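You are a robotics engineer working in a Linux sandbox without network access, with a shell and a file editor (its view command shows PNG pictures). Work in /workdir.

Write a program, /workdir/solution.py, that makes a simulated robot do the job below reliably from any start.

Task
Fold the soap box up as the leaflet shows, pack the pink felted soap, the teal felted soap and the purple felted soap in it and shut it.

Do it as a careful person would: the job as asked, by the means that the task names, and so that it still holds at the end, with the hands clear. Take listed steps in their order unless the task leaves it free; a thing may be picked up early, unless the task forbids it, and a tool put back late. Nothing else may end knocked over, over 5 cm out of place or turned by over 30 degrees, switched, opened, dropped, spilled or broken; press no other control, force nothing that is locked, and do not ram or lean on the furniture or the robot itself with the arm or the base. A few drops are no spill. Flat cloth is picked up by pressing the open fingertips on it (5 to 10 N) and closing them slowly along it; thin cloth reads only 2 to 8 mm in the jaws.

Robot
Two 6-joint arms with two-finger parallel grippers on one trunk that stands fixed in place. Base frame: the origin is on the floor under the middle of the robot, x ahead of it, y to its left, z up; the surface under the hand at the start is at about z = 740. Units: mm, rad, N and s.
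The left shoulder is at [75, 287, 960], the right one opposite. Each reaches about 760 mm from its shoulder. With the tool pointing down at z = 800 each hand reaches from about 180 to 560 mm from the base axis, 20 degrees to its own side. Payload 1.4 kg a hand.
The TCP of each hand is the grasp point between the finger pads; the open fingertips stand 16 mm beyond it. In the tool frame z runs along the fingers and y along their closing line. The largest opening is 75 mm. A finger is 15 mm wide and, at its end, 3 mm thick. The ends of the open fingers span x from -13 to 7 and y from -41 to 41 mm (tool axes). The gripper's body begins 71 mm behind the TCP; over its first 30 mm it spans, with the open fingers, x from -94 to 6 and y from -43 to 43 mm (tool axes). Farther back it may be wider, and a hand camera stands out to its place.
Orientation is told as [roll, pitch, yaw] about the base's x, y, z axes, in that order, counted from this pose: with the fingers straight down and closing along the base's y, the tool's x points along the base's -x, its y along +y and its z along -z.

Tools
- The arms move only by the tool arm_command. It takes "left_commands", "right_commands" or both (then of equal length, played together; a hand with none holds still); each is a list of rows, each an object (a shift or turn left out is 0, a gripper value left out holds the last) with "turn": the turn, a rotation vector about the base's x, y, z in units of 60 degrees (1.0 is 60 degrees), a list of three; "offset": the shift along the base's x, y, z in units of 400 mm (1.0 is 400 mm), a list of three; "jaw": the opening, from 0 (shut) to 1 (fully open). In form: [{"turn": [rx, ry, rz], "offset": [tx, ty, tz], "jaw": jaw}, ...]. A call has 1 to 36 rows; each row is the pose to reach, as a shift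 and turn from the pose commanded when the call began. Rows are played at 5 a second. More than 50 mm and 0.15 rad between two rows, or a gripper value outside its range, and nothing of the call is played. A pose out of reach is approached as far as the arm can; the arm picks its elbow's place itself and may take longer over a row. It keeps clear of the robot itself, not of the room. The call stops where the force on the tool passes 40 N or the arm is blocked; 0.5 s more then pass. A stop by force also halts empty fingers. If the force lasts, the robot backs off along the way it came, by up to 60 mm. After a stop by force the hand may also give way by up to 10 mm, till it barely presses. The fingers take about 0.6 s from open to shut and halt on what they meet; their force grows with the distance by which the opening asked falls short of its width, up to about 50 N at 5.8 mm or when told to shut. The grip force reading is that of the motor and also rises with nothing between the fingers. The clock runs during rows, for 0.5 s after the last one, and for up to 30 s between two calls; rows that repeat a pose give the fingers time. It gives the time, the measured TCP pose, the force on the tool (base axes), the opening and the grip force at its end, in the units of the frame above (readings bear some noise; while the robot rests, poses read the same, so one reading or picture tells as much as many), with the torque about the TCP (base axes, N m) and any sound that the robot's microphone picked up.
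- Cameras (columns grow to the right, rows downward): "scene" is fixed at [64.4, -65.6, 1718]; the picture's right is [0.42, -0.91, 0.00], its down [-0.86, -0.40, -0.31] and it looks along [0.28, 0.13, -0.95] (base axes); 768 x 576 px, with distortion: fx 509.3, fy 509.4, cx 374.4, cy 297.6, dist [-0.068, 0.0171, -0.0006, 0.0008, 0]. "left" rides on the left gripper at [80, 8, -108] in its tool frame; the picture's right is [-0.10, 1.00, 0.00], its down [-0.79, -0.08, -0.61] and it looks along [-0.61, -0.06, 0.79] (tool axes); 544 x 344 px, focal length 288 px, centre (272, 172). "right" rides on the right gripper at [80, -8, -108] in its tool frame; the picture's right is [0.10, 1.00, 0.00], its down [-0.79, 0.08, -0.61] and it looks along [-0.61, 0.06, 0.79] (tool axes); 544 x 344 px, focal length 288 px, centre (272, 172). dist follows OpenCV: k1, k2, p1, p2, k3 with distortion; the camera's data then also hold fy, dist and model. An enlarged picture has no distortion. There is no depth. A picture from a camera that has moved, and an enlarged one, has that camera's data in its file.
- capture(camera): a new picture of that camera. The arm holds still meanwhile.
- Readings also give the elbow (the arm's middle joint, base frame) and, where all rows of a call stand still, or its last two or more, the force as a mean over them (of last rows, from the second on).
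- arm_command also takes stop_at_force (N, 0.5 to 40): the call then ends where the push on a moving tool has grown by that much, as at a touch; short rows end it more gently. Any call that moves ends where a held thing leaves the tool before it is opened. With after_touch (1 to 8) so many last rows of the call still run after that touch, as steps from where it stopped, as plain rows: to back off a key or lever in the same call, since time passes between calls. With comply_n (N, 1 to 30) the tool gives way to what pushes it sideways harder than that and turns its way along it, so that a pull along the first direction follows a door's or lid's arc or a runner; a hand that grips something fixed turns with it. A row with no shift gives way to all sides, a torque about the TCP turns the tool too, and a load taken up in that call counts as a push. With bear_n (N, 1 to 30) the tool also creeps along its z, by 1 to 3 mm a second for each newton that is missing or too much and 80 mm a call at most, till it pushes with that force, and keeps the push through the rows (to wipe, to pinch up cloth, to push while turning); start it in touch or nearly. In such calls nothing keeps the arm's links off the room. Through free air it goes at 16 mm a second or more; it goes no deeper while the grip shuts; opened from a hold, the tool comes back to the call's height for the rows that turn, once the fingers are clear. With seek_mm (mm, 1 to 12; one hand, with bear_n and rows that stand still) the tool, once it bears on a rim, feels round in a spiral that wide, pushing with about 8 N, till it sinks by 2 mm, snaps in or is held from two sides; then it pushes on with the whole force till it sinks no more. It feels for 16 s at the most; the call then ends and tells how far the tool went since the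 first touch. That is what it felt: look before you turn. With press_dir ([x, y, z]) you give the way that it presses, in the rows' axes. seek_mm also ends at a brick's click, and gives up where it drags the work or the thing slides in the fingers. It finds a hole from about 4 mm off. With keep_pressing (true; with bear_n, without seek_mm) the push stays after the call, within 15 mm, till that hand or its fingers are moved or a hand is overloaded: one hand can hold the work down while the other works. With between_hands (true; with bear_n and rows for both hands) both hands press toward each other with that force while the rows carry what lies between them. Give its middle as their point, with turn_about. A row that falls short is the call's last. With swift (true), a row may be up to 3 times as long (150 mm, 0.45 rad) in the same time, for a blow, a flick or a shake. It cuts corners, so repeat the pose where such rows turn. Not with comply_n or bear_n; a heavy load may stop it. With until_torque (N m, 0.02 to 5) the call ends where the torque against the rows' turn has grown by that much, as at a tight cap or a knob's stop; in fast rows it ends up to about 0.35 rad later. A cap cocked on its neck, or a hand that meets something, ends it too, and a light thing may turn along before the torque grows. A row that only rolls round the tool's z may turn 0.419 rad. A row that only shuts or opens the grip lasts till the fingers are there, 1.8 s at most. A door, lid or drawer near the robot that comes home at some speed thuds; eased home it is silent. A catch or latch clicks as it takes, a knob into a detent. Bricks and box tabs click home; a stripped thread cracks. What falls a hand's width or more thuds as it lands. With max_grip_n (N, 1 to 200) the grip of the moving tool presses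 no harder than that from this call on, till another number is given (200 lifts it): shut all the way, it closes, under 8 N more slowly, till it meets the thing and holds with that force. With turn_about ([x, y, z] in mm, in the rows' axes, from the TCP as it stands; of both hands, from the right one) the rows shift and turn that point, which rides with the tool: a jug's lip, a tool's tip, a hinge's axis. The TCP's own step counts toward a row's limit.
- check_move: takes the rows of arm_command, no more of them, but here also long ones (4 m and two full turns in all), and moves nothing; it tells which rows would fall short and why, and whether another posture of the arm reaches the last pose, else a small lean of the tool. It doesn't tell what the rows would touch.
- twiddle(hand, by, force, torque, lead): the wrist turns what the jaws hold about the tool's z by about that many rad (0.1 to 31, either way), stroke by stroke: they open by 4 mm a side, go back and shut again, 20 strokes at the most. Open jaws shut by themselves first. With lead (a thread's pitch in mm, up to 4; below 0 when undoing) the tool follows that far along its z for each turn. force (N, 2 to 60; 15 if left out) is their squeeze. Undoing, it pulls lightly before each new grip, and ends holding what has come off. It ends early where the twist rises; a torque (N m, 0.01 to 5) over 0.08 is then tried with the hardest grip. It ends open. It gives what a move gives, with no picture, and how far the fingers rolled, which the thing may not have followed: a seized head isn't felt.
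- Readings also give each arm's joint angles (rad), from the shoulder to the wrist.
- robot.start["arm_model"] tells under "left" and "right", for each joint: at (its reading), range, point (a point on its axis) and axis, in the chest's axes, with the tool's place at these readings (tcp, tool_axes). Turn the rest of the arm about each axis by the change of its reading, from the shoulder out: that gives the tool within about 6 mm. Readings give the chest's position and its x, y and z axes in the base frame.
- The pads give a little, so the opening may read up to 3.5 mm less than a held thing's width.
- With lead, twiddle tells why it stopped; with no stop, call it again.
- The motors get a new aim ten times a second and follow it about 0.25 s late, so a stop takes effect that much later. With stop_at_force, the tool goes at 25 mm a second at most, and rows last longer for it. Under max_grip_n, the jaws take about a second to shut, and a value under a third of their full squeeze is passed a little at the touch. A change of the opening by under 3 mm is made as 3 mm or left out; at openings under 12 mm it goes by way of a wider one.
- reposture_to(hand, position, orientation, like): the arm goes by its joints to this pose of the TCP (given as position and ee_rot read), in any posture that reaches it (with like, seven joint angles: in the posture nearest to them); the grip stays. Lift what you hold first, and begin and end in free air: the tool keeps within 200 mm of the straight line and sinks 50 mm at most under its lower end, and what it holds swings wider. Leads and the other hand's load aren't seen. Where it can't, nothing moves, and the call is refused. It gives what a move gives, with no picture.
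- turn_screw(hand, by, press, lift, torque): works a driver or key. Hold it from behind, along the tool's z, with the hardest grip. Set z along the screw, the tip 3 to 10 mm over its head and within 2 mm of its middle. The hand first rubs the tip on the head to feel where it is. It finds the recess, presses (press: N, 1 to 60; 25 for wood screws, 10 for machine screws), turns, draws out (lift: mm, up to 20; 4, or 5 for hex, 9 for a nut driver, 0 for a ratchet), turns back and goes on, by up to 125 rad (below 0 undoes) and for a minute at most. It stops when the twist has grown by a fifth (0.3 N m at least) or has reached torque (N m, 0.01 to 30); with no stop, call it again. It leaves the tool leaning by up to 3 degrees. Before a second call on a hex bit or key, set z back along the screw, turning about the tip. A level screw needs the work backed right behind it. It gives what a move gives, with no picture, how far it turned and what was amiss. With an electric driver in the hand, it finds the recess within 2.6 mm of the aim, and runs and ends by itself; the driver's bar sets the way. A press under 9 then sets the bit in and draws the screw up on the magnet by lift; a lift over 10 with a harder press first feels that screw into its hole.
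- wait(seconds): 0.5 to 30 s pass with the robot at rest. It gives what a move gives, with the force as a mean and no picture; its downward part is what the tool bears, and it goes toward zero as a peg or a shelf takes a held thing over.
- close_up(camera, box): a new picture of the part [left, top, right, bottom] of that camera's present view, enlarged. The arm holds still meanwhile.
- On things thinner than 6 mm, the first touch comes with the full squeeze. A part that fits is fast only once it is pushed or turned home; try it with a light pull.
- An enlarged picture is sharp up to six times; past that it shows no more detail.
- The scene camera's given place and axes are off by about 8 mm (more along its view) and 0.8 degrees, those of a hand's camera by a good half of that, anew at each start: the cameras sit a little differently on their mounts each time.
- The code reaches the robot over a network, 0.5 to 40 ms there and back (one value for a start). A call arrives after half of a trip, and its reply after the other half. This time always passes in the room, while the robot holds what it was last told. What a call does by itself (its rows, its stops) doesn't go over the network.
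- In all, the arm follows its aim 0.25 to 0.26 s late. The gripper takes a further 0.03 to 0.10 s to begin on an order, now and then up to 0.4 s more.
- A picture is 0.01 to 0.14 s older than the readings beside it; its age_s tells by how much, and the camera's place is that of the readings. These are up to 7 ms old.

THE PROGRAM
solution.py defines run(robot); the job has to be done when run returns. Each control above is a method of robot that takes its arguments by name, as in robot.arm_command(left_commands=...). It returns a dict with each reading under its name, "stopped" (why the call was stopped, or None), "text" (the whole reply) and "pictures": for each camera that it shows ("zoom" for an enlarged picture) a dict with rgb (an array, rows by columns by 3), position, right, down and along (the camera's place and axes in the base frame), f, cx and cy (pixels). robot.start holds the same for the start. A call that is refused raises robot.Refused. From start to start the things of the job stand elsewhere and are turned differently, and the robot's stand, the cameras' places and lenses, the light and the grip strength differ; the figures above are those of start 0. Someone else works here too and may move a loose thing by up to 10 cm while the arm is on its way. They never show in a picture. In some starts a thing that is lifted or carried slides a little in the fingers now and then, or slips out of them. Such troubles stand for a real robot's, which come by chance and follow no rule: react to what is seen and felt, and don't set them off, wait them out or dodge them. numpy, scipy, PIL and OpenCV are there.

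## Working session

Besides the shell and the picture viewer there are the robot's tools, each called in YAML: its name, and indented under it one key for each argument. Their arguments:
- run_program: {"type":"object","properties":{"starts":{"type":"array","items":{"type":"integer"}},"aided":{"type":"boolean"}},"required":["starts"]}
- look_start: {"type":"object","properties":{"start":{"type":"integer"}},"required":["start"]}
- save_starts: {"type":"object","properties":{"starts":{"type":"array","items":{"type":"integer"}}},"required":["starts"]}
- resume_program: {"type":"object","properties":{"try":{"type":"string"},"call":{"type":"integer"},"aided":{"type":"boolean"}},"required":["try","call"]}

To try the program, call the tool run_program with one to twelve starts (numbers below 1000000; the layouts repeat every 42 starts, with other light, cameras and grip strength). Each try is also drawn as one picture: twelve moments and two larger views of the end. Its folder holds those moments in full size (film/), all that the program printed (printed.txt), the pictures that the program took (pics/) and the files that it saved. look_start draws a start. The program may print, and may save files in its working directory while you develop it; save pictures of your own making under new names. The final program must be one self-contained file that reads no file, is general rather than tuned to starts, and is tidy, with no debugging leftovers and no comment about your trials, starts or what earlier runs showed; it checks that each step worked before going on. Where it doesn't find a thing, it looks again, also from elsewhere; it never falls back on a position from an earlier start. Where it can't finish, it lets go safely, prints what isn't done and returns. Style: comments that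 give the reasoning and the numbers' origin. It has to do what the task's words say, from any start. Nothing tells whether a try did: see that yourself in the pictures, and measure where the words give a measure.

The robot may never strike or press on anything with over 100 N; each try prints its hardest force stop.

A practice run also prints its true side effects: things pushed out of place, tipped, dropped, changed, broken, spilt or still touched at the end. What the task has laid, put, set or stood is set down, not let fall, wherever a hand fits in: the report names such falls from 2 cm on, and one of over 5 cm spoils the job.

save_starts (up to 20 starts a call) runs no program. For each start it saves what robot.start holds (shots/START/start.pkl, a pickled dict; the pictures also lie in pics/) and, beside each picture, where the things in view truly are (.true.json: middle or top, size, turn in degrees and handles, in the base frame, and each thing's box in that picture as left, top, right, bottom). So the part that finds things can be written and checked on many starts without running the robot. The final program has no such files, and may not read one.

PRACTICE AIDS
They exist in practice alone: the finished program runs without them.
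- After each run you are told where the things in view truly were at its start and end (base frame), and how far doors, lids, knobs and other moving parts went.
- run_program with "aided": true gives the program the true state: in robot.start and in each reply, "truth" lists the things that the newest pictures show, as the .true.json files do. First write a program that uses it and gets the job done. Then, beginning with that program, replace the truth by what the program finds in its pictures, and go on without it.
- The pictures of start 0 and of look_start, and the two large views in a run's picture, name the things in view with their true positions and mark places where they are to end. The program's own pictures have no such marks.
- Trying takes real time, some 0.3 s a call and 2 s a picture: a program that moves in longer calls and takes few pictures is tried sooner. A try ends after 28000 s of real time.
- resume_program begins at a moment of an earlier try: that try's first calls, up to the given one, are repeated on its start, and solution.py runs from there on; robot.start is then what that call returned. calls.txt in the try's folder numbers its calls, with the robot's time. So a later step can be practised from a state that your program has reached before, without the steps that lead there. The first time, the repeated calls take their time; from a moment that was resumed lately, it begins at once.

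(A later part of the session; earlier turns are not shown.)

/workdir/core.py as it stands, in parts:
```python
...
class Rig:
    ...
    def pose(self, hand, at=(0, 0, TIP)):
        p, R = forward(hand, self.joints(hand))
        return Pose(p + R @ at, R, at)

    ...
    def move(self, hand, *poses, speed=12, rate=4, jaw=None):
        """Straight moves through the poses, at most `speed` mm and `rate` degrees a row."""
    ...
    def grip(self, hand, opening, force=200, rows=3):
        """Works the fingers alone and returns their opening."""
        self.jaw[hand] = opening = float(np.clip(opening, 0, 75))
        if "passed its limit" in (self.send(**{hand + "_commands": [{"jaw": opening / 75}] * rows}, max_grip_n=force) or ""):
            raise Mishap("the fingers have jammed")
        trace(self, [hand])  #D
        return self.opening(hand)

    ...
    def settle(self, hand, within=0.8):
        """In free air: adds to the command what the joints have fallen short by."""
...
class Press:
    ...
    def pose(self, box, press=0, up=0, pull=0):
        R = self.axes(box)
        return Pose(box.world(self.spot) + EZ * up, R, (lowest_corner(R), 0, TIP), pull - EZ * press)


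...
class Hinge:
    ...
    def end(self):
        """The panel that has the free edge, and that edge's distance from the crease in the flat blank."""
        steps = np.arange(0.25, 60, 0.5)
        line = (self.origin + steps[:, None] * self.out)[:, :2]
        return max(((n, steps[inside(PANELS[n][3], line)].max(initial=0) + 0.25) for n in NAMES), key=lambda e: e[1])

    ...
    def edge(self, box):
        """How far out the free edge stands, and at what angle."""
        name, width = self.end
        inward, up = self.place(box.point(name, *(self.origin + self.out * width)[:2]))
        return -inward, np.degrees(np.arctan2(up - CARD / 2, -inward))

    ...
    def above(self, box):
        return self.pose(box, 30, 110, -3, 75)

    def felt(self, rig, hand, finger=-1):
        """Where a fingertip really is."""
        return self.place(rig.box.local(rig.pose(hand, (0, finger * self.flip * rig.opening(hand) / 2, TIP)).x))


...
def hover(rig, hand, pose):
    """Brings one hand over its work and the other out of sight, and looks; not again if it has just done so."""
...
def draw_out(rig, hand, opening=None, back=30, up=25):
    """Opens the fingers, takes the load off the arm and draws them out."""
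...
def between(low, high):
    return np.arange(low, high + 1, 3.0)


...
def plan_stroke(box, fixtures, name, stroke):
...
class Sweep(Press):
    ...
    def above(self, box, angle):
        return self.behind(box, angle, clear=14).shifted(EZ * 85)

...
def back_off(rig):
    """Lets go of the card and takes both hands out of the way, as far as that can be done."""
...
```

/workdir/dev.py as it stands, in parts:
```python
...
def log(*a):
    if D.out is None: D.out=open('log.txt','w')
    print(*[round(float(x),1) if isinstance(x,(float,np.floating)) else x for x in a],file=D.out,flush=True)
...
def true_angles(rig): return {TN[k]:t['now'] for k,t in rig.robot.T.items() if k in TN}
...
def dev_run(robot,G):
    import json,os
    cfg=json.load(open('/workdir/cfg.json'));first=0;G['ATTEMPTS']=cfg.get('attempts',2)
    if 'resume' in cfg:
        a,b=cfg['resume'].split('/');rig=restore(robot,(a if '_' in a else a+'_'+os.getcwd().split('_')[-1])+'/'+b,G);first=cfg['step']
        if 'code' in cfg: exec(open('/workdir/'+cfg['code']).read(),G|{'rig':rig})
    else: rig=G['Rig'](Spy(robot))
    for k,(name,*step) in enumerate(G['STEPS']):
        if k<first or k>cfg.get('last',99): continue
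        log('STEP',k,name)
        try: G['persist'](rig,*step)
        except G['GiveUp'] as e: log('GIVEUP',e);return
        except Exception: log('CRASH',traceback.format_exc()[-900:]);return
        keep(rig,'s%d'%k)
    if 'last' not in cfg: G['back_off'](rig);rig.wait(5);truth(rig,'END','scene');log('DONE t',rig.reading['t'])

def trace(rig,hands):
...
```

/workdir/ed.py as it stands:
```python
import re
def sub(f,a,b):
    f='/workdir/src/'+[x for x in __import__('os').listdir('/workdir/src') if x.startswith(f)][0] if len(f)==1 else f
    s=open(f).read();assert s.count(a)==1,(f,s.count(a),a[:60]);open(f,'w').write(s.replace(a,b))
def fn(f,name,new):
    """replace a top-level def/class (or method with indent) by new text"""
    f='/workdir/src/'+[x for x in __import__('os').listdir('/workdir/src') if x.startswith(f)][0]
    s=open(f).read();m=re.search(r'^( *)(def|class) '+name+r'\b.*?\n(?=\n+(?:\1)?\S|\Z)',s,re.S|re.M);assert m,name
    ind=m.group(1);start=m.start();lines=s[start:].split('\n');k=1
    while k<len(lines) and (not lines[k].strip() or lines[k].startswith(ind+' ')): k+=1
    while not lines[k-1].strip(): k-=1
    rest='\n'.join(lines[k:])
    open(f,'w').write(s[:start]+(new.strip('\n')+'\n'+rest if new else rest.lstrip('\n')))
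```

run_program:
  starts: [0,7,11,14,18]
  aided: true

```text
start 0: the program ran to its end; ended at 444 s after 234 calls; force stops 1, the hardest at 40 N; side effects: none; picture: runs/086_start0/film.png
truly, at the start (base frame, mm): soap box middle [305.0, 120.0, 741.0], turned 0.0 degrees; pink felted soap middle [297.0, -177.0, 755.0], turned -91.0 degrees; soap box inside top [305.0, 122.0, 743.0], turned 0.0 degrees; teal felted soap middle [382.0, -178.0, 755.0], turned -91.0 degrees; purple felted soap middle [467.0, -179.0, 755.0], turned -91.0 degrees; soap tray middle [382.0, -178.0, 746.0], turned -91.0 degrees; soap box left side middle [195.0, 121.0, 741.0], turned to -0.0 degrees (shut 90.0, open 0.0); soap box inner wall middle [304.0, -43.0, 741.0], turned to 0.0 degrees (shut 90.0, open 0.0); soap box front wall middle [304.0, 10.0, 741.0], turned to -0.0 degrees (shut 90.0, open 0.0); soap box left front ear middle [194.0, 9.0, 741.0], turned to -0.0 degrees (shut 90.0, open 0.0); soap box wall top middle [304.0, -17.0, 741.0], turned to -0.0 degrees (shut 90.0, open 0.0); soap box right front ear middle [414.0, 7.0, 741.0], turned to -0.0 degrees (shut 90.0, open 0.0); soap box back wall middle [305.0, 231.0, 741.0], turned to -0.0 degrees (shut 90.0, open 0.0); soap box right side middle [415.0, 120.0, 741.0], turned to 0.0 degrees (shut 90.0, open 0.0); soap box left back ear middle [195.0, 231.0, 741.0], turned to 0.0 degrees (shut 90.0, open 0.0); soap box right back ear middle [415.0, 229.0, 741.0], turned to 0.0 degrees (shut 90.0, open 0.0)
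truly, at the end (base frame, mm): soap box middle [394.0, 124.0, 742.0], turned -4.0 degrees; pink felted soap middle [297.0, -177.0, 755.0], turned -91.0 degrees; soap box inside top [394.0, 126.0, 743.0], turned -4.0 degrees; teal felted soap middle [382.0, -178.0, 755.0], turned -91.0 degrees; purple felted soap middle [467.0, -179.0, 755.0], turned -91.0 degrees; soap box left lid wing middle [310.0, 349.0, 742.0], turned to 0.1 degrees (shut 90.0, open 0.0); soap box lid flap middle [417.0, 439.0, 742.0], turned to 0.0 degrees (shut 90.0, open 0.0); soap box lid middle [409.0, 339.0, 741.0], turned to -0.0 degrees (shut 90.0, open 0.0); soap box left back ear middle [292.0, 242.0, 744.0], turned to 0.5 degrees (shut 90.0, open 0.0); soap box back wall middle [402.0, 234.0, 742.0], turned to 0.0 degrees (shut 90.0, open 0.0); soap box right lid wing middle [510.0, 335.0, 742.0], turned to 0.1 degrees (shut 90.0, open 0.0); soap tray middle [382.0, -178.0, 746.0], turned -91.0 degrees; napkin basket middle [570.0, -460.0, 765.0], turned -90.0 degrees; soap box left side middle [284.0, 132.0, 744.0], turned to 5.2 degrees (shut 90.0, open 0.0)
truly, parts that move: soap box left side turns from 90 (shut) to 0 (open) degrees: -0 at the start, -0.1 to 5.2 on the way, 5.2 at the end; soap box inner wall turns from 90 (shut) to 0 (open) degrees: 0 at the start, 0 to 0 on the way, -0 at the end; soap box front wall turns from 90 (shut) to 0 (open) degrees: -0 at the start, -0 to 0.4 on the way, 0.2 at the end; soap box left front ear turns from 90 (shut) to 0 (open) degrees: -0 at the start, -0 to 0.1 on the way, 0.1 at the end; soap box wall top turns from 90 (shut) to 0 (open) degrees: -0 at the start, -0 to -0 on the way, -0 at the end; soap box right front ear turns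 from 90 (shut) to 0 (open) degrees: -0 at the start, -58.7 to 0.2 on the way, -28.3 at the end; soap box back wall turns from 90 (shut) to 0 (open) degrees: -0 at the start, -0.3 to 0.3 on the way, 0 at the end; soap box right side turns from 90 (shut) to 0 (open) degrees: 0 at the start, 0 to 154.8 on the way, 90.5 at the end

start 7: the program ran to its end; ended at 1234 s after 659 calls; force stops 0; side effects: none; picture: runs/086_start7/film.png
truly, at the start (base frame, mm): soap box middle [487.0, 129.0, 741.0], turned 32.0 degrees; pink felted soap middle [469.0, -190.0, 755.0], turned -84.0 degrees; soap box inside top [486.0, 131.0, 743.0], turned 32.0 degrees; teal felted soap middle [554.0, -181.0, 755.0], turned -84.0 degrees; purple felted soap middle [638.0, -172.0, 755.0], turned -84.0 degrees; soap box left back ear middle [336.0, 164.0, 741.0], turned to 0.0 degrees (shut 90.0, open 0.0); soap box left side middle [394.0, 71.0, 741.0], turned to 0.0 degrees (shut 90.0, open 0.0); soap box left lid wing middle [286.0, 261.0, 741.0], turned to 0.0 degrees (shut 90.0, open 0.0); soap box back wall middle [428.0, 223.0, 741.0], turned to -0.0 degrees (shut 90.0, open 0.0); soap box lid middle [373.0, 312.0, 741.0], turned to -0.0 degrees (shut 90.0, open 0.0); soap box left front ear middle [453.0, -24.0, 741.0], turned to -0.0 degrees (shut 90.0, open 0.0); soap box front wall middle [546.0, 36.0, 741.0], turned to -0.0 degrees (shut 90.0, open 0.0); soap box right back ear middle [522.0, 281.0, 741.0], turned to 0.0 degrees (shut 90.0, open 0.0); soap box wall top middle [560.0, 13.0, 741.0], turned to -0.0 degrees (shut 90.0, open 0.0); soap box lid flap middle [319.0, 397.0, 741.0], turned to 0.0 degrees (shut 90.0, open 0.0); soap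 box right side middle [580.0, 188.0, 741.0], turned to -0.0 degrees (shut 90.0, open 0.0)
truly, at the end (base frame, mm): soap box middle [446.0, 131.0, 742.0], turned -5.0 degrees; pink felted soap middle [469.0, -190.0, 755.0], turned -84.0 degrees; soap box inside top [446.0, 132.0, 743.0], turned -5.0 degrees; teal felted soap middle [554.0, -181.0, 755.0], turned -84.0 degrees; purple felted soap middle [638.0, -172.0, 755.0], turned -84.0 degrees; soap box wall top middle [439.0, 48.0, 789.0], turned to 85.3 degrees (shut 90.0, open 0.0); soap box inner wall middle [439.0, 51.0, 766.0], turned to 93.8 degrees (shut 90.0, open 0.0); soap box front wall middle [438.0, 44.0, 765.0], turned to 89.4 degrees (shut 90.0, open 0.0); soap box right front ear middle [495.0, 43.0, 765.0], turned to 89.6 degrees (shut 90.0, open 0.0); soap box left front ear middle [381.0, 53.0, 765.0], turned to 89.6 degrees (shut 90.0, open 0.0); soap box right side middle [532.0, 123.0, 765.0], turned to 90.6 degrees (shut 90.0, open 0.0); soap box left side middle [360.0, 138.0, 765.0], turned to 89.9 degrees (shut 90.0, open 0.0); soap box right back ear middle [513.0, 208.0, 765.0], turned to 91.7 degrees (shut 90.0, open 0.0); soap box left back ear middle [393.0, 216.0, 765.0], turned to 96.9 degrees (shut 90.0, open 0.0); soap box back wall middle [456.0, 241.0, 742.0], turned to -0.0 degrees (shut 90.0, open 0.0); soap tray middle [554.0, -181.0, 746.0], turned -84.0 degrees
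truly, parts that move: soap box left back ear turns from 90 (shut) to 0 (open) degrees: 0 at the start, -43 to 164.9 on the way, 96.9 at the end; soap box left side turns from 90 (shut) to 0 (open) degrees: 0 at the start, 0 to 150.2 on the way, 89.9 at the end; soap box left lid wing turns from 90 (shut) to 0 (open) degrees: 0 at the start, 0 to 0.1 on the way, 0 at the end; soap box back wall turns from 90 (shut) to 0 (open) degrees: -0 at the start, -0.8 to 0.5 on the way, -0 at the end; soap box lid turns from 90 (shut) to 0 (open) degrees: -0 at the start, -0.3 to 0.1 on the way, -0 at the end; soap box left front ear turns from 90 (shut) to 0 (open) degrees: -0 at the start, -43.1 to 156.3 on the way, 89.6 at the end; soap box front wall turns from 90 (shut) to 0 (open) degrees: -0 at the start, -0.1 to 90.7 on the way, 89.4 at the end; soap box right back ear turns from 90 (shut) to 0 (open) degrees: 0 at the start, -49.4 to 156.2 on the way, 91.7 at the end

start 11: the program ran to its end; ended at 240 s after 136 calls; force stops 0; side effects: none; picture: runs/086_start11/film.png
truly, at the start (base frame, mm): soap box middle [545.0, 94.0, 741.0], turned 29.0 degrees; pink felted soap middle [507.0, -360.0, 755.0], turned 11.0 degrees; soap box inside top [544.0, 96.0, 743.0], turned 29.0 degrees; teal felted soap middle [492.0, -277.0, 755.0], turned 11.0 degrees; purple felted soap middle [476.0, -193.0, 755.0], turned 11.0 degrees; soap box left back ear middle [396.0, 137.0, 741.0], turned to 0.0 degrees (shut 90.0, open 0.0); soap box left side middle [449.0, 41.0, 741.0], turned to 0.0 degrees (shut 90.0, open 0.0); soap box left lid wing middle [352.0, 237.0, 741.0], turned to 0.0 degrees (shut 90.0, open 0.0); soap box left front ear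 middle [503.0, -57.0, 741.0], turned to -0.0 degrees (shut 90.0, open 0.0); soap box back wall middle [492.0, 191.0, 741.0], turned to -0.0 degrees (shut 90.0, open 0.0); soap box lid middle [441.0, 283.0, 741.0], turned to 0.0 degrees (shut 90.0, open 0.0); soap box front wall middle [598.0, -2.0, 741.0], turned to -0.0 degrees (shut 90.0, open 0.0); soap box wall top middle [611.0, -26.0, 741.0], turned to -0.0 degrees (shut 90.0, open 0.0); soap box lid flap middle [393.0, 371.0, 741.0], turned to 0.0 degrees (shut 90.0, open 0.0); soap box inner wall middle [624.0, -49.0, 741.0], turned to 0.0 degrees (shut 90.0, open 0.0); soap tray middle [492.0, -277.0, 746.0], turned 11.0 degrees
truly, at the end (base frame, mm): soap box middle [585.0, 112.0, 742.0], turned 28.0 degrees; pink felted soap middle [507.0, -360.0, 755.0], turned 11.0 degrees; soap box inside top [585.0, 113.0, 743.0], turned 28.0 degrees; teal felted soap middle [492.0, -277.0, 755.0], turned 11.0 degrees; purple felted soap middle [476.0, -193.0, 755.0], turned 11.0 degrees; soap box lid flap middle [437.0, 390.0, 742.0], turned to 0.0 degrees (shut 90.0, open 0.0); soap box left lid wing middle [394.0, 257.0, 742.0], turned to 0.1 degrees (shut 90.0, open 0.0); soap tray middle [492.0, -277.0, 746.0], turned 11.0 degrees; soap box lid middle [484.0, 302.0, 741.0], turned to 0.0 degrees (shut 90.0, open 0.0)
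truly, parts that move: soap box left back ear turns from 90 (shut) to 0 (open) degrees: 0 at the start, 0 to 0.1 on the way, 0 at the end; soap box left side turns from 90 (shut) to 0 (open) degrees: 0 at the start, 0 to 79 on the way, 44.4 at the end; soap box left lid wing turns from 90 (shut) to 0 (open) degrees: 0 at the start, 0 to 0.1 on the way, 0.1 at the end; soap box left front ear turns from 90 (shut) to 0 (open) degrees: -0 at the start, -0 to -0 on the way, 0 at the end; soap box back wall turns from 90 (shut) to 0 (open) degrees: -0 at the start, -0.1 to 0.3 on the way, -0 at the end; soap box lid turns from 90 (shut) to 0 (open) degrees: 0 at the start, -0.3 to 0 on the way, 0 at the end; soap box front wall turns from 90 (shut) to 0 (open) degrees: -0 at the start, -0 to 0.3 on the way, 0.1 at the end; soap box wall top turns from 90 (shut) to 0 (open) degrees: -0 at the start, -0 to -0 on the way, -0 at the end

start 14: the program ran to its end; ended at 501 s after 262 calls; force stops 1, the hardest at 40 N; side effects: none; picture: runs/086_start14/film.png
truly, at the start (base frame, mm): soap box middle [487.0, 94.0, 741.0], turned -12.0 degrees; pink felted soap middle [407.0, -402.0, 755.0], turned 6.0 degrees; soap box inside top [488.0, 96.0, 743.0], turned -12.0 degrees; teal felted soap middle [398.0, -317.0, 755.0], turned 6.0 degrees; purple felted soap middle [390.0, -232.0, 755.0], turned 6.0 degrees; soap tray middle [398.0, -317.0, 746.0], turned 6.0 degrees; soap box left front ear middle [356.0, 8.0, 741.0], turned to -0.0 degrees (shut 90.0, open 0.0); soap box left side middle [380.0, 118.0, 741.0], turned to 0.0 degrees (shut 90.0, open 0.0); soap box inner wall middle [452.0, -66.0, 741.0], turned to 0.0 degrees (shut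 90.0, open 0.0); soap box wall top middle [458.0, -40.0, 741.0], turned to -0.0 degrees (shut 90.0, open 0.0); soap box left back ear middle [404.0, 225.0, 741.0], turned to 0.0 degrees (shut 90.0, open 0.0); soap box front wall middle [463.0, -14.0, 741.0], turned to -0.0 degrees (shut 90.0, open 0.0); soap box back wall middle [511.0, 202.0, 741.0], turned to -0.0 degrees (shut 90.0, open 0.0); soap box right front ear middle [570.0, -39.0, 741.0], turned to -0.0 degrees (shut 90.0, open 0.0); soap box left lid wing middle [436.0, 329.0, 741.0], turned to 0.0 degrees (shut 90.0, open 0.0); soap box right side middle [595.0, 70.0, 741.0], turned to 0.0 degrees (shut 90.0, open 0.0)
truly, at the end (base frame, mm): soap box middle [385.0, 101.0, 742.0], turned -4.0 degrees; pink felted soap middle [407.0, -402.0, 755.0], turned 6.0 degrees; soap box inside top [385.0, 102.0, 743.0], turned -4.0 degrees; teal felted soap middle [398.0, -317.0, 755.0], turned 6.0 degrees; purple felted soap middle [390.0, -232.0, 755.0], turned 6.0 degrees; soap tray middle [398.0, -317.0, 746.0], turned 6.0 degrees; soap box left lid wing middle [299.0, 325.0, 742.0], turned to 0.1 degrees (shut 90.0, open 0.0)
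truly, parts that move: soap box left front ear turns from 90 (shut) to 0 (open) degrees: -0 at the start, -33.3 to 0.1 on the way, -14.1 at the end; soap box left side turns from 90 (shut) to 0 (open) degrees: 0 at the start, 0 to 147.9 on the way, 87.3 at the end; soap box inner wall turns from 90 (shut) to 0 (open) degrees: 0 at the start, 0 to 0 on the way, -0 at the end; soap box wall top turns from 90 (shut) to 0 (open) degrees: -0 at the start, -0 to -0 on the way, -0 at the end; soap box left back ear turns from 90 (shut) to 0 (open) degrees: 0 at the start, -33.2 to 0 on the way, -14.1 at the end; soap box front wall turns from 90 (shut) to 0 (open) degrees: -0 at the start, -0 to 0.2 on the way, 0.2 at the end; soap box back wall turns from 90 (shut) to 0 (open) degrees: -0 at the start, -0.1 to 0.1 on the way, 0 at the end; soap box right front ear turns from 90 (shut) to 0 (open) degrees: -0 at the start, -0 to 0.1 on the way, 0.1 at the end

start 18: the program ran to its end; ended at 839 s after 454 calls; force stops 1, the hardest at 40 N; side effects: none; picture: runs/086_start18/film.png
truly, at the start (base frame, mm): soap box middle [376.0, 223.0, 741.0], turned 6.0 degrees; pink felted soap middle [392.0, -99.0, 755.0], turned -94.0 degrees; soap box inside top [376.0, 225.0, 743.0], turned 6.0 degrees; teal felted soap middle [477.0, -104.0, 755.0], turned -94.0 degrees; purple felted soap middle [562.0, -109.0, 755.0], turned -94.0 degrees; soap box left side middle [266.0, 212.0, 741.0], turned to 0.0 degrees (shut 90.0, open 0.0); soap box left back ear middle [255.0, 321.0, 741.0], turned to 0.0 degrees (shut 90.0, open 0.0); soap box back wall middle [365.0, 333.0, 741.0], turned to -0.0 degrees (shut 90.0, open 0.0); soap box front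 wall middle [387.0, 113.0, 741.0], turned to -0.0 degrees (shut 90.0, open 0.0); soap box left front ear middle [278.0, 100.0, 741.0], turned to -0.0 degrees (shut 90.0, open 0.0); soap box wall top middle [390.0, 87.0, 741.0], turned to -0.0 degrees (shut 90.0, open 0.0); soap box right side middle [486.0, 234.0, 741.0], turned to 0.0 degrees (shut 90.0, open 0.0); soap box inner wall middle [393.0, 60.0, 741.0], turned to 0.0 degrees (shut 90.0, open 0.0); soap box right back ear middle [474.0, 343.0, 741.0], turned to 0.0 degrees (shut 90.0, open 0.0); leaflet middle [601.0, 267.0, 888.0], turned -90.0 degrees; soap box right front ear middle [497.0, 122.0, 741.0], turned to -0.0 degrees (shut 90.0, open 0.0)
truly, at the end (base frame, mm): soap box middle [411.0, 198.0, 742.0], turned 4.0 degrees; pink felted soap middle [392.0, -99.0, 755.0], turned -94.0 degrees; soap box inside top [411.0, 199.0, 743.0], turned 4.0 degrees; teal felted soap middle [477.0, -104.0, 755.0], turned -94.0 degrees; purple felted soap middle [562.0, -109.0, 755.0], turned -94.0 degrees; soap box left lid wing middle [296.0, 409.0, 742.0], turned to 0.1 degrees (shut 90.0, open 0.0); soap box left back ear middle [302.0, 295.0, 765.0], turned to -35.1 degrees (shut 90.0, open 0.0); soap box lid flap middle [389.0, 513.0, 742.0], turned to 0.0 degrees (shut 90.0, open 0.0); soap box lid middle [396.0, 412.0, 742.0], turned to 0.0 degrees (shut 90.0, open 0.0); soap box back wall middle [403.0, 308.0, 742.0], turned to -0.0 degrees (shut 90.0, open 0.0); napkin basket middle [520.0, -410.0, 765.0], turned -90.0 degrees; soap box left side middle [324.0, 192.0, 765.0], turned to 89.8 degrees (shut 90.0, open 0.0); soap box right lid wing middle [496.0, 423.0, 742.0], turned to 0.1 degrees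 (shut 90.0, open 0.0); soap box right back ear middle [504.0, 313.0, 762.0], turned to -18.9 degrees (shut 90.0, open 0.0)
truly, parts that move: soap box left side turns from 90 (shut) to 0 (open) degrees: 0 at the start, 0 to 156.2 on the way, 89.8 at the end; soap box left back ear turns from 90 (shut) to 0 (open) degrees: 0 at the start, -64.1 to 0 on the way, -35.1 at the end; soap box back wall turns from 90 (shut) to 0 (open) degrees: -0 at the start, -0.7 to 0.1 on the way, -0 at the end; soap box front wall turns from 90 (shut) to 0 (open) degrees: -0 at the start, -0 to 0.3 on the way, -0 at the end; soap box left front ear turns from 90 (shut) to 0 (open) degrees: -0 at the start, -64.1 to 0.7 on the way, -34.5 at the end; soap box wall top turns from 90 (shut) to 0 (open) degrees: -0 at the start, -0.2 to 0.2 on the way, -0.2 at the end; soap box right side turns from 90 (shut) to 0 (open) degrees: 0 at the start, 0 to 151 on the way, 75 at the end; soap box inner wall turns from 90 (shut) to 0 (open) degrees: 0 at the start, 0 to 1.4 on the way, 0.6 at the end
```

```bash
cd /workdir && cat > lg.sh <<'E'
#!/bin/bash
# lg.sh RUN_startS from to : log lines, shortened
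sed -n "$2,$3p" /workdir/runs/$1/log.txt | sed -E "s/np.float64//g; s/'//g; s/along: /a/; s/flip: /f/g; s/lean: /l/; s/roll: /r/; s/tilt: /t/g; s/away: /w/g; s/spin: /s/g; s/\(the readings.*//; s/array//g; s/ +/ /g; s/ seen//; s/plan the/P/" | cut -c1-${4:-150}
E
chmod +x lg.sh; for s in 0 11 14; do echo == $s; ./lg.sh 086_start$s 11 70; done
```

```text
== 0
KEEP s0 call 22 cpu 4
STEP 1 the side walls
P far 36.0 left {a0, f1, l0, r35}
25 298 119 -0 0.95 | (305 120 0) 
42 297 119 0 far=3 0.96 | (304 120 0) far=4
P far 36.0 left {a0, f1, l0, r35}
59 293 119 -0 far=15 0.95 | (300 120 -1) far=17
P far 36.0 left {a0, f1, l0, r35}
72 288 120 -1 far=29 0.95 | (295 121 -1) far=29
P far 21.2 left {a0, f1, l0, r35}
 TEXT 79 [stopped in row 7 (left hand): the held thing left the tool]
91 285 120 -1 far=72 0.95 | (292 122 -1) far=72
93 284 122 -1 0.98 | (292 122 -1) 
room 1 32.3 22 (([385., 125.]), -4.0)
plan moving the box 52.7 left {a0, f1, l0, r35}
97 285 119 -1 0.95 | (292 122 -1) 
107 387 123 -4 far=73 0.99 | (393 123 -4) 
P far 32.3 left {a0, f1, l0, r35}
110 387 123 -4 0.93 | (393 123 -4) 
120 flat [47.2 4.4] [29. 15.9] (383 125 -5) FFE=-10 far=139 FBE=-10
126 373 126 -5 far=82 FFE=-0 FBE=-1 0.94 | (379 125 -6) FFE=0 far=82 FBE=0
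P far 32.3 left {a0, f1, l0, r35}
136 flat [46. 5.] [30.9 15.1] (376 125 -5) FFE=-59 far=155 FBE=-59
142 364 126 -5 far=91 FFE=-29 FBE=-29 0.95 | (370 126 -5) FFE=-29 far=91 FBE=-29
P near 16.2 left {a0, f-1, l0, r35}
145 363 126 -5 0.98 | (370 126 -5) 
 TEXT 154 [stopped in row 9 (left hand): the force on the tool passed its limit at 40 N 
MISHAP 156 a move was cut short
161 369 127 -5 near=0 0.99 | (376 126 -5) 
P near 22.2 left {a0, f-1, l0, r35}
164 368 126 -5 0.98 | (376 126 -5) 
181 372 126 -5 near=1 0.97 | (380 125 -5) 
P near 24.6 left {a0, f-1, l0, r35}
198 376 126 -4 near=-0 0.96 | (384 125 -5) 
P near 28.6 left {a0, f-1, l0, r35}
215 380 126 -4 near=-0 0.97 | (388 124 -5) 
P near 32.0 left {a0, f-1, l0, r35}
230 385 126 -4 near=5 0.96 | (394 124 -4) near=5
MISHAP 230 the near panel does not come off the table
GIVEUP the near panel does not come off the table
== 11
KEEP s0 call 22 cpu 4
STEP 1 the side walls
P near 35.6 left {a60, f-1, l7, r27}
25 553 84 28 0.95 | (545 94 29) 
42 555 85 28 near=6 0.97 | (548 96 29) near=5
P near 33.3 left {a60, f-1, l7, r27}
59 558 85 28 near=8 0.97 | (551 97 29) near=8
P near 30.3 left {a60, f-1, l7, r27}
76 560 86 28 near=14 0.97 | (552 98 29) near=14
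P near 27.1 left {a60, f-1, l7, r27}
93 564 88 28 near=21 0.97 | (556 100 29) near=22
MISHAP 93 the near panel does not come off the table
98 563 89 28 0.98 | (556 100 29) 
P near 23.6 left {a60, f-1, l7, r27}
101 564 88 28 0.97 | (556 100 29) 
118 568 90 28 near=27 0.97 | (560 102 29) near=28
P near 17.0 left {a30, f-1, l28, r35}
121 569 89 28 0.97 | (560 102 29) 
 TEXT 128 [stopped in row 7 (left hand): the held thing left the tool]
MISHAP 132 a pose is out of reach
GIVEUP a pose is out of reach
== 14
KEEP s0 call 22 cpu 4
STEP 1 the side walls
P near 34.2 left {a0, f1, l0, r27}
25 483 90 -13 0.95 | (487 94 -12) 
42 485 89 -13 near=5 0.94 | (490 94 -12) near=5
P near 31.0 left {a0, f1, l0, r27}
 TEXT 51 [stopped in row 1 (left hand): the force on the tool passed its limit at 40 N 
MISHAP 53 the fingers have jammed
58 486 89 -13 near=5 0.98 | (491 93 -12) 
P near 30.6 left {a0, f1, l0, r27}
61 486 89 -13 0.95 | (491 93 -12) 
78 490 88 -13 near=14 0.91 | (494 93 -12) near=14
P near 27.3 left {a0, f1, l0, r27}
95 495 88 -12 near=19 0.89 | (500 92 -12) near=22
P near 23.0 left {a0, f1, l0, r27}
112 498 86 -12 near=29 0.89 | (503 90 -12) near=30
114 498 86 -12 0.94 | (503 90 -12) 
room 1 21.2 11.2 (([385., 110.]), -11.87592513487707)
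plan moving the blank 22.7 left {t0, w90, s0}
118 497 86 -12 0.94 | (503 90 -12) 
129 409 106 -18 0.97 | (414 110 -18) 
P near 9.8 left {a0, f1, l0, r35}
132 408 106 -18 0.95 | (414 110 -18) 
 TEXT 139 [stopped in row 7 (left hand): the held thing left the tool]
151 415 105 -18 near=69 0.96 | (419 109 -18) near=71
153 414 105 -18 0.99 | (419 109 -18) 
room 1 19.8 22 (([385., 95.]), -4.0)
plan moving the box 82.3 left {a0, f-1, l0, r35}
157 413 103 -18 0.96 | (419 109 -18) 
169 390 97 -4 near=69 0.97 | (395 100 -4) 
P near 16.7 left {a0, f-1, l0, r35}
172 388 95 -4 0.96 | (395 100 -4) 
182 flat [36.5 5.7] [19.7 17.4] (398 100 -3) NFE=-33 near=148 NBE=-33
188 390 97 -4 near=89 NFE=-13 NBE=-14 0.97 | (399 100 -3) NFE=-14 near=88 NBE=-14
P far 12.3 left {a0, f1, l0, r35}
191 393 97 -3 0.96 | (399 100 -3) 
208 388 98 -4 far=3 0.97 | (395 100 -3) far=4
P far 15.4 left {a0, f1, l0, r35}
225 387 98 -3 far=5 0.97 | (394 100 -3) far=6
P far 17.3 left {a0, f1, l0, r35}
242 382 99 -4 far=7 0.97 | (390 100 -4) far=8
P far 23.5 left {a0, f1, l0, r35}
259 377 99 -4 far=21 0.97 | (385 101 -4) far=22
MISHAP 259 the far panel does not come off the table
GIVEUP the far panel does not come off the table
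```

```bash
cd /workdir && cat > tr.sh <<'E'
#!/bin/bash
awk -v a=$2 -v b=$3 '$1>=a && $1<=b' /workdir/runs/$1/trace.txt | sed -E 's/ +/ /g; s/ goal/ g/; s/ turn/ t/; s/ push/ p/; s/ jaw/ j/; s/\.0 / /g'
E
chmod +x tr.sh; ./tr.sh 086_start0 26 36; echo; ./tr.sh 086_start0 150 156; echo; ./tr.sh 086_start0 165 175; echo;  ./tr.sh 086_start14 26 36; ./tr.sh 086_start14 47 52; grep "force on the tool" runs/086_start{0,14}/log.txt
```

```text
26 prise l g 71.5 0 9 off -2.9 -0.5 -0.8 t -0.3 0.3 -0 F 0 0 0 p 0.4 0.2 0.4 j 69/69 0N |3|
31 prise l g 92.2 0 1.4 off 0.5 0.4 0.3 t 0.1 -0.3 0.2 F 0 0 -4 p -0.1 -0.1 -4.1 j 69/69 0N |6|
32 prise l g 92.2 0 1.4 off 0 -0.3 0.2 t -0.2 -0.2 0.3 F 0 0 -4 p 0 0 -4.1 j 58/58 1N |6|
33 prise l g 94.4 -0 1.6 off -1.5 -1.9 -0.7 t -0.1 -0.2 0 F -4 0 -22 p -3.7 0.3 -21.9 j 58/57.8 0N |24|
34 prise l g 94.4 -0 1.6 off -2.1 -1.7 -0.6 t -0.1 -0 0 F -4 0 -22 p -3.7 0.3 -21.9 j 51/53.8 14N |22|
35 prise l g 84.6 0 3.9 off -7.1 -5.6 0.2 t -1.8 1.9 -0.7 F -4 0 -22 p -0.3 0.8 -26.3 j 45/43.3 0N |24|

150 prise l g -92.2 0 1.4 off -1 -1.6 2.4 t -0.2 0.1 0.1 F 0 0 -4 p 0.9 0.5 -6.9 j 69/67.8 0N |10|
151 prise l g -92.2 0 1.4 off -3.2 -0.4 1.8 t -0.2 0.5 0.2 F 0 0 -4 p 1.1 0.4 -6.7 j 58/58.1 2N |10|
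152 prise l g -94.4 0 1.6 off -2.4 0.7 1.8 t -0.1 0.4 0.3 F 4 0 -22 p 4.7 0.2 -24.5 j 58/58.1 2N |27|
153 prise l g -94.4 0 1.6 off -1.6 -0.1 1.8 t -0.3 0.3 0.3 F 4 0 -22 p 4.7 0.2 -24.3 j 51/53 10N |27|

165 prise l g -71.5 -0 9 off -1.6 0.8 -0.5 t -0.1 0.1 -0.1 F 0 0 0 p 0.2 -0 0 j 69/68.8 0N |3|
170 prise l g -92.2 0 1.4 off -1.6 0.1 2.2 t -0 0.3 -0.1 F 0 0 -4 p 0.8 0.3 -6.6 j 69/68.8 0N |8|
171 prise l g -92.2 0 1.4 off -2.5 0.3 1.9 t 0 0.5 -0.1 F 0 0 -4 p 0.9 0.3 -6.5 j 58/58 1N |9|
172 prise l g -94.4 -0 1.6 off -2.8 1.1 1.6 t 0.1 0.5 -0.1 F 4 -0 -22 p 4.7 0.2 -24.2 j 58/58 1N |27|
173 prise l g -94.4 -0 1.6 off -2.6 1.4 1.7 t 0.2 0.4 0 F 4 -0 -22 p 4.7 0.2 -24.3 j 51/54.9 20N |26|
174 prise l g -84.6 -0 3.9 off -1.5 3.9 3.1 t 0.9 0.2 -0.3 F 4 -0 -22 p 3.8 -0.2 -22.9 j 45/43.5 0N |26|

26 prise l g -71.5 -0 9 off -1.4 -1 -0.6 t 0.2 -0.1 -0.2 F 0 0 0 p 0.1 0.2 0.2 j 69/69 0N |2|
31 prise l g -92.2 -0 1.4 off -1.9 0.7 -1.1 t 0 0.2 0.1 F 0 0 -4 p 0.1 -0 -3.7 j 69/69 0N |7|
32 prise l g -92.2 -0 1.4 off -2.3 0.8 -1.3 t 0 0.3 0.2 F 0 0 -4 p 0.1 -0 -3.7 j 58/57.8 0N |6|
33 prise l g -94.4 -0 1.6 off -1 0.8 -0.9 t -0.1 0.1 0.4 F 4 0 -22 p 4 -0.1 -21.7 j 58/57.8 0N |23|
34 prise l g -94.4 -0 1.6 off -1.5 0.9 -1 t -0.1 0.3 0.4 F 4 0 -22 p 4 -0.1 -21.8 j 51/53.5 15N |24|
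35 prise l g -84.6 -0 3.5 off -3.4 3.7 -1.8 t 1 0.6 -0.2 F 4 0 -22 p 4.1 -0.3 -21.6 j 45/43.9 0N |25|
48 prise l g -92.1 0 1.4 off -2.1 0.9 -1 t 0.6 0.4 0 F 0 0 -4 p 0.1 -0.1 -3.9 j 69/69 0N |8|
49 prise l g -92.1 0 1.4 off -1 0.3 -0.4 t 0.4 0.1 0 F 0 0 -4 p 0.1 -0 -4 j 58/58.1 1N |7|
50 prise l g -94.3 -0 1.6 off -1.5 1.3 -1.4 t 0.1 0.3 0.2 F 4 -0 -22 p 3.9 -0.1 -21.6 j 58/58.1 0N |23|
runs/086_start0/log.txt:  TEXT 154 ['stopped in row 9 (left hand): the force on the tool passed its limit at 40 N (the readings are from after the stop)']
runs/086_start14/log.txt:  TEXT 51 ['stopped in row 1 (left hand): the force on the tool passed its limit at 40 N (the readings are from after the stop)']
```

```bash
cd /workdir && python3 - <<'E'
from ed import *
sub('dev.py',"    if 'last' not in cfg:","    if 'after' in cfg: exec(open('/workdir/'+cfg['after']).read(),G|{'rig':rig})\n    if 'last' not in cfg:")
E
cat > x1.py <<'E'
def prise2(rig, hand, hinge, press=22, shove=4, share=0.3):
    box = rig.box
    reach = hinge.edge(box)[0];width=hinge.end[1]
    wide = reach + 22;out=[]
    rig.move(hand, hinge.pose(box, 15, 9, -3, wide), speed=10, jaw=wide)
    rig.settle(hand)
    def T(): 
        rig.robot.capture(camera=hand);a,b=hinge.felt(rig, hand),hinge.felt(rig, hand, 1)
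        out.append('%.0f/%.0f,%.0fN,%.0f'%(np.degrees(np.arctan2(b[1]-a[1],a[0]-b[0])),true_angles(rig).get(hinge.name,-9),rig.reading[hand+"_gripper_force"],a[0]))
    rig.move(hand, *(hinge.pose(box, 15, 2.5, -3, wide, f, share) for f in (0, 4)), speed=4)
    near=reach+11
    rig.grip(hand, near, rows=2)
    rig.move(hand, hinge.pose(box, 9.5, 2.5, -3, near, 4, share), hinge.pose(box, 9.5, 2.5, -3, near, press, share, shove), speed=5)
    a,b=hinge.felt(rig, hand),hinge.felt(rig, hand, 1);out.append('dz%.1f'%(a[1]-b[1]))
    rig.grip(hand, reach+4);a,b=hinge.felt(rig, hand),hinge.felt(rig, hand, 1);out.append('dz%.1f %.0fN'%(a[1]-b[1],rig.reading[hand+"_gripper_force"]))
    for roll,jaw in ((1,4),(5,4),(9,1),(15,1),(21,-2),(hinge.roll,-2)):
        rig.move(hand, hinge.pose(box, 3+jaw/2, 2.5+roll/25, roll, reach+jaw+2, press, 0, shove), rate=1.5, speed=8,jaw=reach+jaw);T()
    rig.move(hand, hinge.pose(box, 2, 4, 18, reach, 5), hinge.pose(box, 2, 6, 18, reach), rate=5)
    draw_out(rig, hand,reach+13);log('R',hinge.name,hand[0],hinge.flip,hinge.lean,*out)
for name in ('near','far','top','near wing','flap'):
    m,hand,hinge,_=plan_stroke(rig.box,rig.fixtures,name,prise)
    if m>3:
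        try:
            hover(rig,hand,hinge.above(rig.box));rig.unsure[name,]=between(0,30);prise2(rig,hand,hinge);hover(rig,hand,hinge.above(rig.box))
        except Mishap as e: log('R',name,e);back_off(rig)
E
echo '{"last":0,"after":"x1.py"}' > cfg.json
```

```text
(no output)
```

run_program:
  starts: [0,14]
  aided: true

```text
start 0: the program ran to its end; ended at 139 s after 111 calls; force stops 0; side effects: none; picture: runs/087_start0/film.png
truly, at the start (base frame, mm): soap box middle [305.0, 120.0, 741.0], turned 0.0 degrees; pink felted soap middle [297.0, -177.0, 755.0], turned -91.0 degrees; soap box inside top [305.0, 122.0, 743.0], turned 0.0 degrees; teal felted soap middle [382.0, -178.0, 755.0], turned -91.0 degrees; purple felted soap middle [467.0, -179.0, 755.0], turned -91.0 degrees; soap tray middle [382.0, -178.0, 746.0], turned -91.0 degrees; soap box left side middle [195.0, 121.0, 741.0], turned to -0.0 degrees (shut 90.0, open 0.0); soap box inner wall middle [304.0, -43.0, 741.0], turned to 0.0 degrees (shut 90.0, open 0.0); soap box front wall middle [304.0, 10.0, 741.0], turned to -0.0 degrees (shut 90.0, open 0.0); soap box left front ear middle [194.0, 9.0, 741.0], turned to -0.0 degrees (shut 90.0, open 0.0); soap box wall top middle [304.0, -17.0, 741.0], turned to -0.0 degrees (shut 90.0, open 0.0); soap box right front ear middle [414.0, 7.0, 741.0], turned to -0.0 degrees (shut 90.0, open 0.0); soap box back wall middle [305.0, 231.0, 741.0], turned to -0.0 degrees (shut 90.0, open 0.0); soap box right side middle [415.0, 120.0, 741.0], turned to 0.0 degrees (shut 90.0, open 0.0); soap box left back ear middle [195.0, 231.0, 741.0], turned to 0.0 degrees (shut 90.0, open 0.0); soap box right back ear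 middle [415.0, 229.0, 741.0], turned to 0.0 degrees (shut 90.0, open 0.0)
truly, at the end (base frame, mm): soap box middle [304.0, 121.0, 742.0], turned -1.0 degrees; pink felted soap middle [297.0, -177.0, 755.0], turned -91.0 degrees; soap box inside top [304.0, 122.0, 743.0], turned -1.0 degrees; teal felted soap middle [382.0, -178.0, 755.0], turned -91.0 degrees; purple felted soap middle [467.0, -179.0, 755.0], turned -91.0 degrees; soap box lid flap middle [307.0, 436.0, 747.0], turned to 15.4 degrees (shut 90.0, open 0.0); soap box lid middle [306.0, 336.0, 741.0], turned to 0.0 degrees (shut 90.0, open 0.0); soap box right lid wing middle [407.0, 338.0, 742.0], turned to 0.1 degrees (shut 90.0, open 0.0); soap box left lid wing middle [206.0, 340.0, 742.0], turned to 0.1 degrees (shut 90.0, open 0.0); soap box back wall middle [305.0, 231.0, 742.0], turned to -0.0 degrees (shut 90.0, open 0.0); soap box right back ear middle [415.0, 229.0, 742.0], turned to 0.0 degrees (shut 90.0, open 0.0); soap box left back ear middle [195.0, 231.0, 742.0], turned to 0.0 degrees (shut 90.0, open 0.0); soap box right side middle [415.0, 120.0, 742.0], turned to 0.1 degrees (shut 90.0, open 0.0); soap box left side middle [194.0, 122.0, 742.0], turned to 0.0 degrees (shut 90.0, open 0.0); leaflet middle [654.0, 198.0, 888.0], turned -88.0 degrees; soap tray middle [382.0, -178.0, 746.0], turned -91.0 degrees
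truly, parts that move: soap box left side turns from 90 (shut) to 0 (open) degrees: -0 at the start, -0 to -0 on the way, 0 at the end; soap box inner wall turns from 90 (shut) to 0 (open) degrees: 0 at the start, -0.1 to 24.7 on the way, 7.4 at the end; soap box front wall turns from 90 (shut) to 0 (open) degrees: -0 at the start, -0.1 to -0 on the way, -0 at the end; soap box left front ear turns from 90 (shut) to 0 (open) degrees: -0 at the start, -0 to -0 on the way, 0 at the end; soap box wall top turns from 90 (shut) to 0 (open) degrees: -0 at the start, -0 to 15.8 on the way, 1.7 at the end; soap box right front ear turns from 90 (shut) to 0 (open) degrees: -0 at the start, -0 to -0 on the way, 0 at the end; soap box back wall turns from 90 (shut) to 0 (open) degrees: -0 at the start, -0.1 to -0 on the way, -0 at the end; soap box right side turns from 90 (shut) to 0 (open) degrees: 0 at the start, 0 to 8.2 on the way, 0.1 at the end

start 14: the program ran to its end; ended at 185 s after 140 calls; force stops 0; side effects: none; picture: runs/087_start14/film.png
truly, at the start (base frame, mm): soap box middle [487.0, 94.0, 741.0], turned -12.0 degrees; pink felted soap middle [407.0, -402.0, 755.0], turned 6.0 degrees; soap box inside top [488.0, 96.0, 743.0], turned -12.0 degrees; teal felted soap middle [398.0, -317.0, 755.0], turned 6.0 degrees; purple felted soap middle [390.0, -232.0, 755.0], turned 6.0 degrees; soap tray middle [398.0, -317.0, 746.0], turned 6.0 degrees; soap box left front ear middle [356.0, 8.0, 741.0], turned to -0.0 degrees (shut 90.0, open 0.0); soap box left side middle [380.0, 118.0, 741.0], turned to 0.0 degrees (shut 90.0, open 0.0); soap box inner wall middle [452.0, -66.0, 741.0], turned to 0.0 degrees (shut 90.0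, open 0.0); soap box wall top middle [458.0, -40.0, 741.0], turned to -0.0 degrees (shut 90.0, open 0.0); soap box left back ear middle [404.0, 225.0, 741.0], turned to 0.0 degrees (shut 90.0, open 0.0); soap box front wall middle [463.0, -14.0, 741.0], turned to -0.0 degrees (shut 90.0, open 0.0); soap box back wall middle [511.0, 202.0, 741.0], turned to -0.0 degrees (shut 90.0, open 0.0); soap box right front ear middle [570.0, -39.0, 741.0], turned to -0.0 degrees (shut 90.0, open 0.0); soap box left lid wing middle [436.0, 329.0, 741.0], turned to 0.0 degrees (shut 90.0, open 0.0); soap box right side middle [595.0, 70.0, 741.0], turned to 0.0 degrees (shut 90.0, open 0.0)
truly, at the end (base frame, mm): soap box middle [487.0, 82.0, 742.0], turned -13.0 degrees; pink felted soap middle [407.0, -402.0, 755.0], turned 6.0 degrees; teal felted soap middle [398.0, -317.0, 755.0], turned 6.0 degrees; purple felted soap middle [390.0, -232.0, 755.0], turned 6.0 degrees; soap box lid flap middle [558.0, 389.0, 746.0], turned to 14.4 degrees (shut 90.0, open 0.0); soap box lid middle [536.0, 292.0, 741.0], turned to 0.0 degrees (shut 90.0, open 0.0); soap box left lid wing middle [439.0, 318.0, 742.0], turned to 0.1 degrees (shut 90.0, open 0.0); soap box right lid wing middle [634.0, 273.0, 742.0], turned to 0.1 degrees (shut 90.0, open 0.0); soap box back wall middle [512.0, 190.0, 741.0], turned to 0.0 degrees (shut 90.0, open 0.0); soap box left back ear middle [405.0, 214.0, 743.0], turned to 0.0 degrees (shut 90.0, open 0.0); soap box right back ear middle [619.0, 164.0, 742.0], turned to 0.0 degrees (shut 90.0, open 0.0); soap box left side middle [380.0, 107.0, 743.0], turned to 4.2 degrees (shut 90.0, open 0.0); soap tray middle [398.0, -317.0, 746.0], turned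 6.0 degrees; soap box right side middle [594.0, 58.0, 742.0], turned to 0.0 degrees (shut 90.0, open 0.0); yellow t-shirt middle [624.0, 734.0, 779.0], its own corners (two of the hem, then the upper outer ends) [[565.0, 727.0, 746.0], [606.0, 733.0, 745.0], [662.0, 635.0, 745.0], [578.0, 810.0, 745.0]], the middle of its top edge [717.0, 727.0, 745.0], 20% lying open; shirt basket middle [620.0, 732.0, 765.0], turned -90.0 degrees
truly, parts that move: soap box left front ear turns from 90 (shut) to 0 (open) degrees: -0 at the start, -0 to -0 on the way, 0 at the end; soap box left side turns from 90 (shut) to 0 (open) degrees: 0 at the start, 0 to 18.8 on the way, 4.2 at the end; soap box inner wall turns from 90 (shut) to 0 (open) degrees: 0 at the start, 0 to 12.8 on the way, 0.1 at the end; soap box wall top turns from 90 (shut) to 0 (open) degrees: -0 at the start, -0 to 12.9 on the way, -0 at the end; soap box left back ear turns from 90 (shut) to 0 (open) degrees: 0 at the start, 0 to 0 on the way, 0 at the end; soap box front wall turns from 90 (shut) to 0 (open) degrees: -0 at the start, -0.1 to 0.1 on the way, -0 at the end; soap box back wall turns from 90 (shut) to 0 (open) degrees: -0 at the start, -0.1 to -0 on the way, 0 at the end; soap box right front ear turns from 90 (shut) to 0 (open) degrees: -0 at the start, -0 to -0 on the way, 0 at the end
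```

```bash
cd /workdir && grep -h "^R" runs/087*/log.txt
```

```text
R far l 1 0 dz3.0 dz2.9 15N 1/4,14N,8 4/8,14N,9 8/0,0N,7 13/0,0N,8 20/0,0N,7 33/0,0N,8
R top l -1 -7 dz1.8 dz1.8 7N 0/2,6N,4 5/4,5N,4 8/6,11N,3 14/10,9N,2 20/12,9N,-0 34/16,4N,-0
R flap l 1 0 dz2.0 dz2.0 14N 0/3,13N,6 5/9,12N,6 8/12,10N,4 14/18,9N,4 20/23,9N,1 35/38,6N,1
R near l 1 0 dz2.7 dz2.6 15N 1/4,14N,5 5/9,14N,6 9/12,15N,3 15/19,13N,2 22/4,0N,-2 28/4,0N,-3
R top r -1 7 dz2.2 dz2.1 11N 0/2,11N,7 5/4,10N,6 9/7,14N,4 15/10,12N,4 20/13,9N,2 20/12,8N,2
R near wing l 1 0 dz2.4 dz2.0 12N 1/4,12N,6 5/9,11N,5 9/12,8N,2 15/0,0N,2 21/0,0N,1 27/0,0N,0
R flap l 1 -7 dz2.4 dz2.2 10N -0/3,10N,9 4/8,10N,9 7/12,11N,7 13/18,9N,8 19/22,10N,4 32/35,8N,4
```

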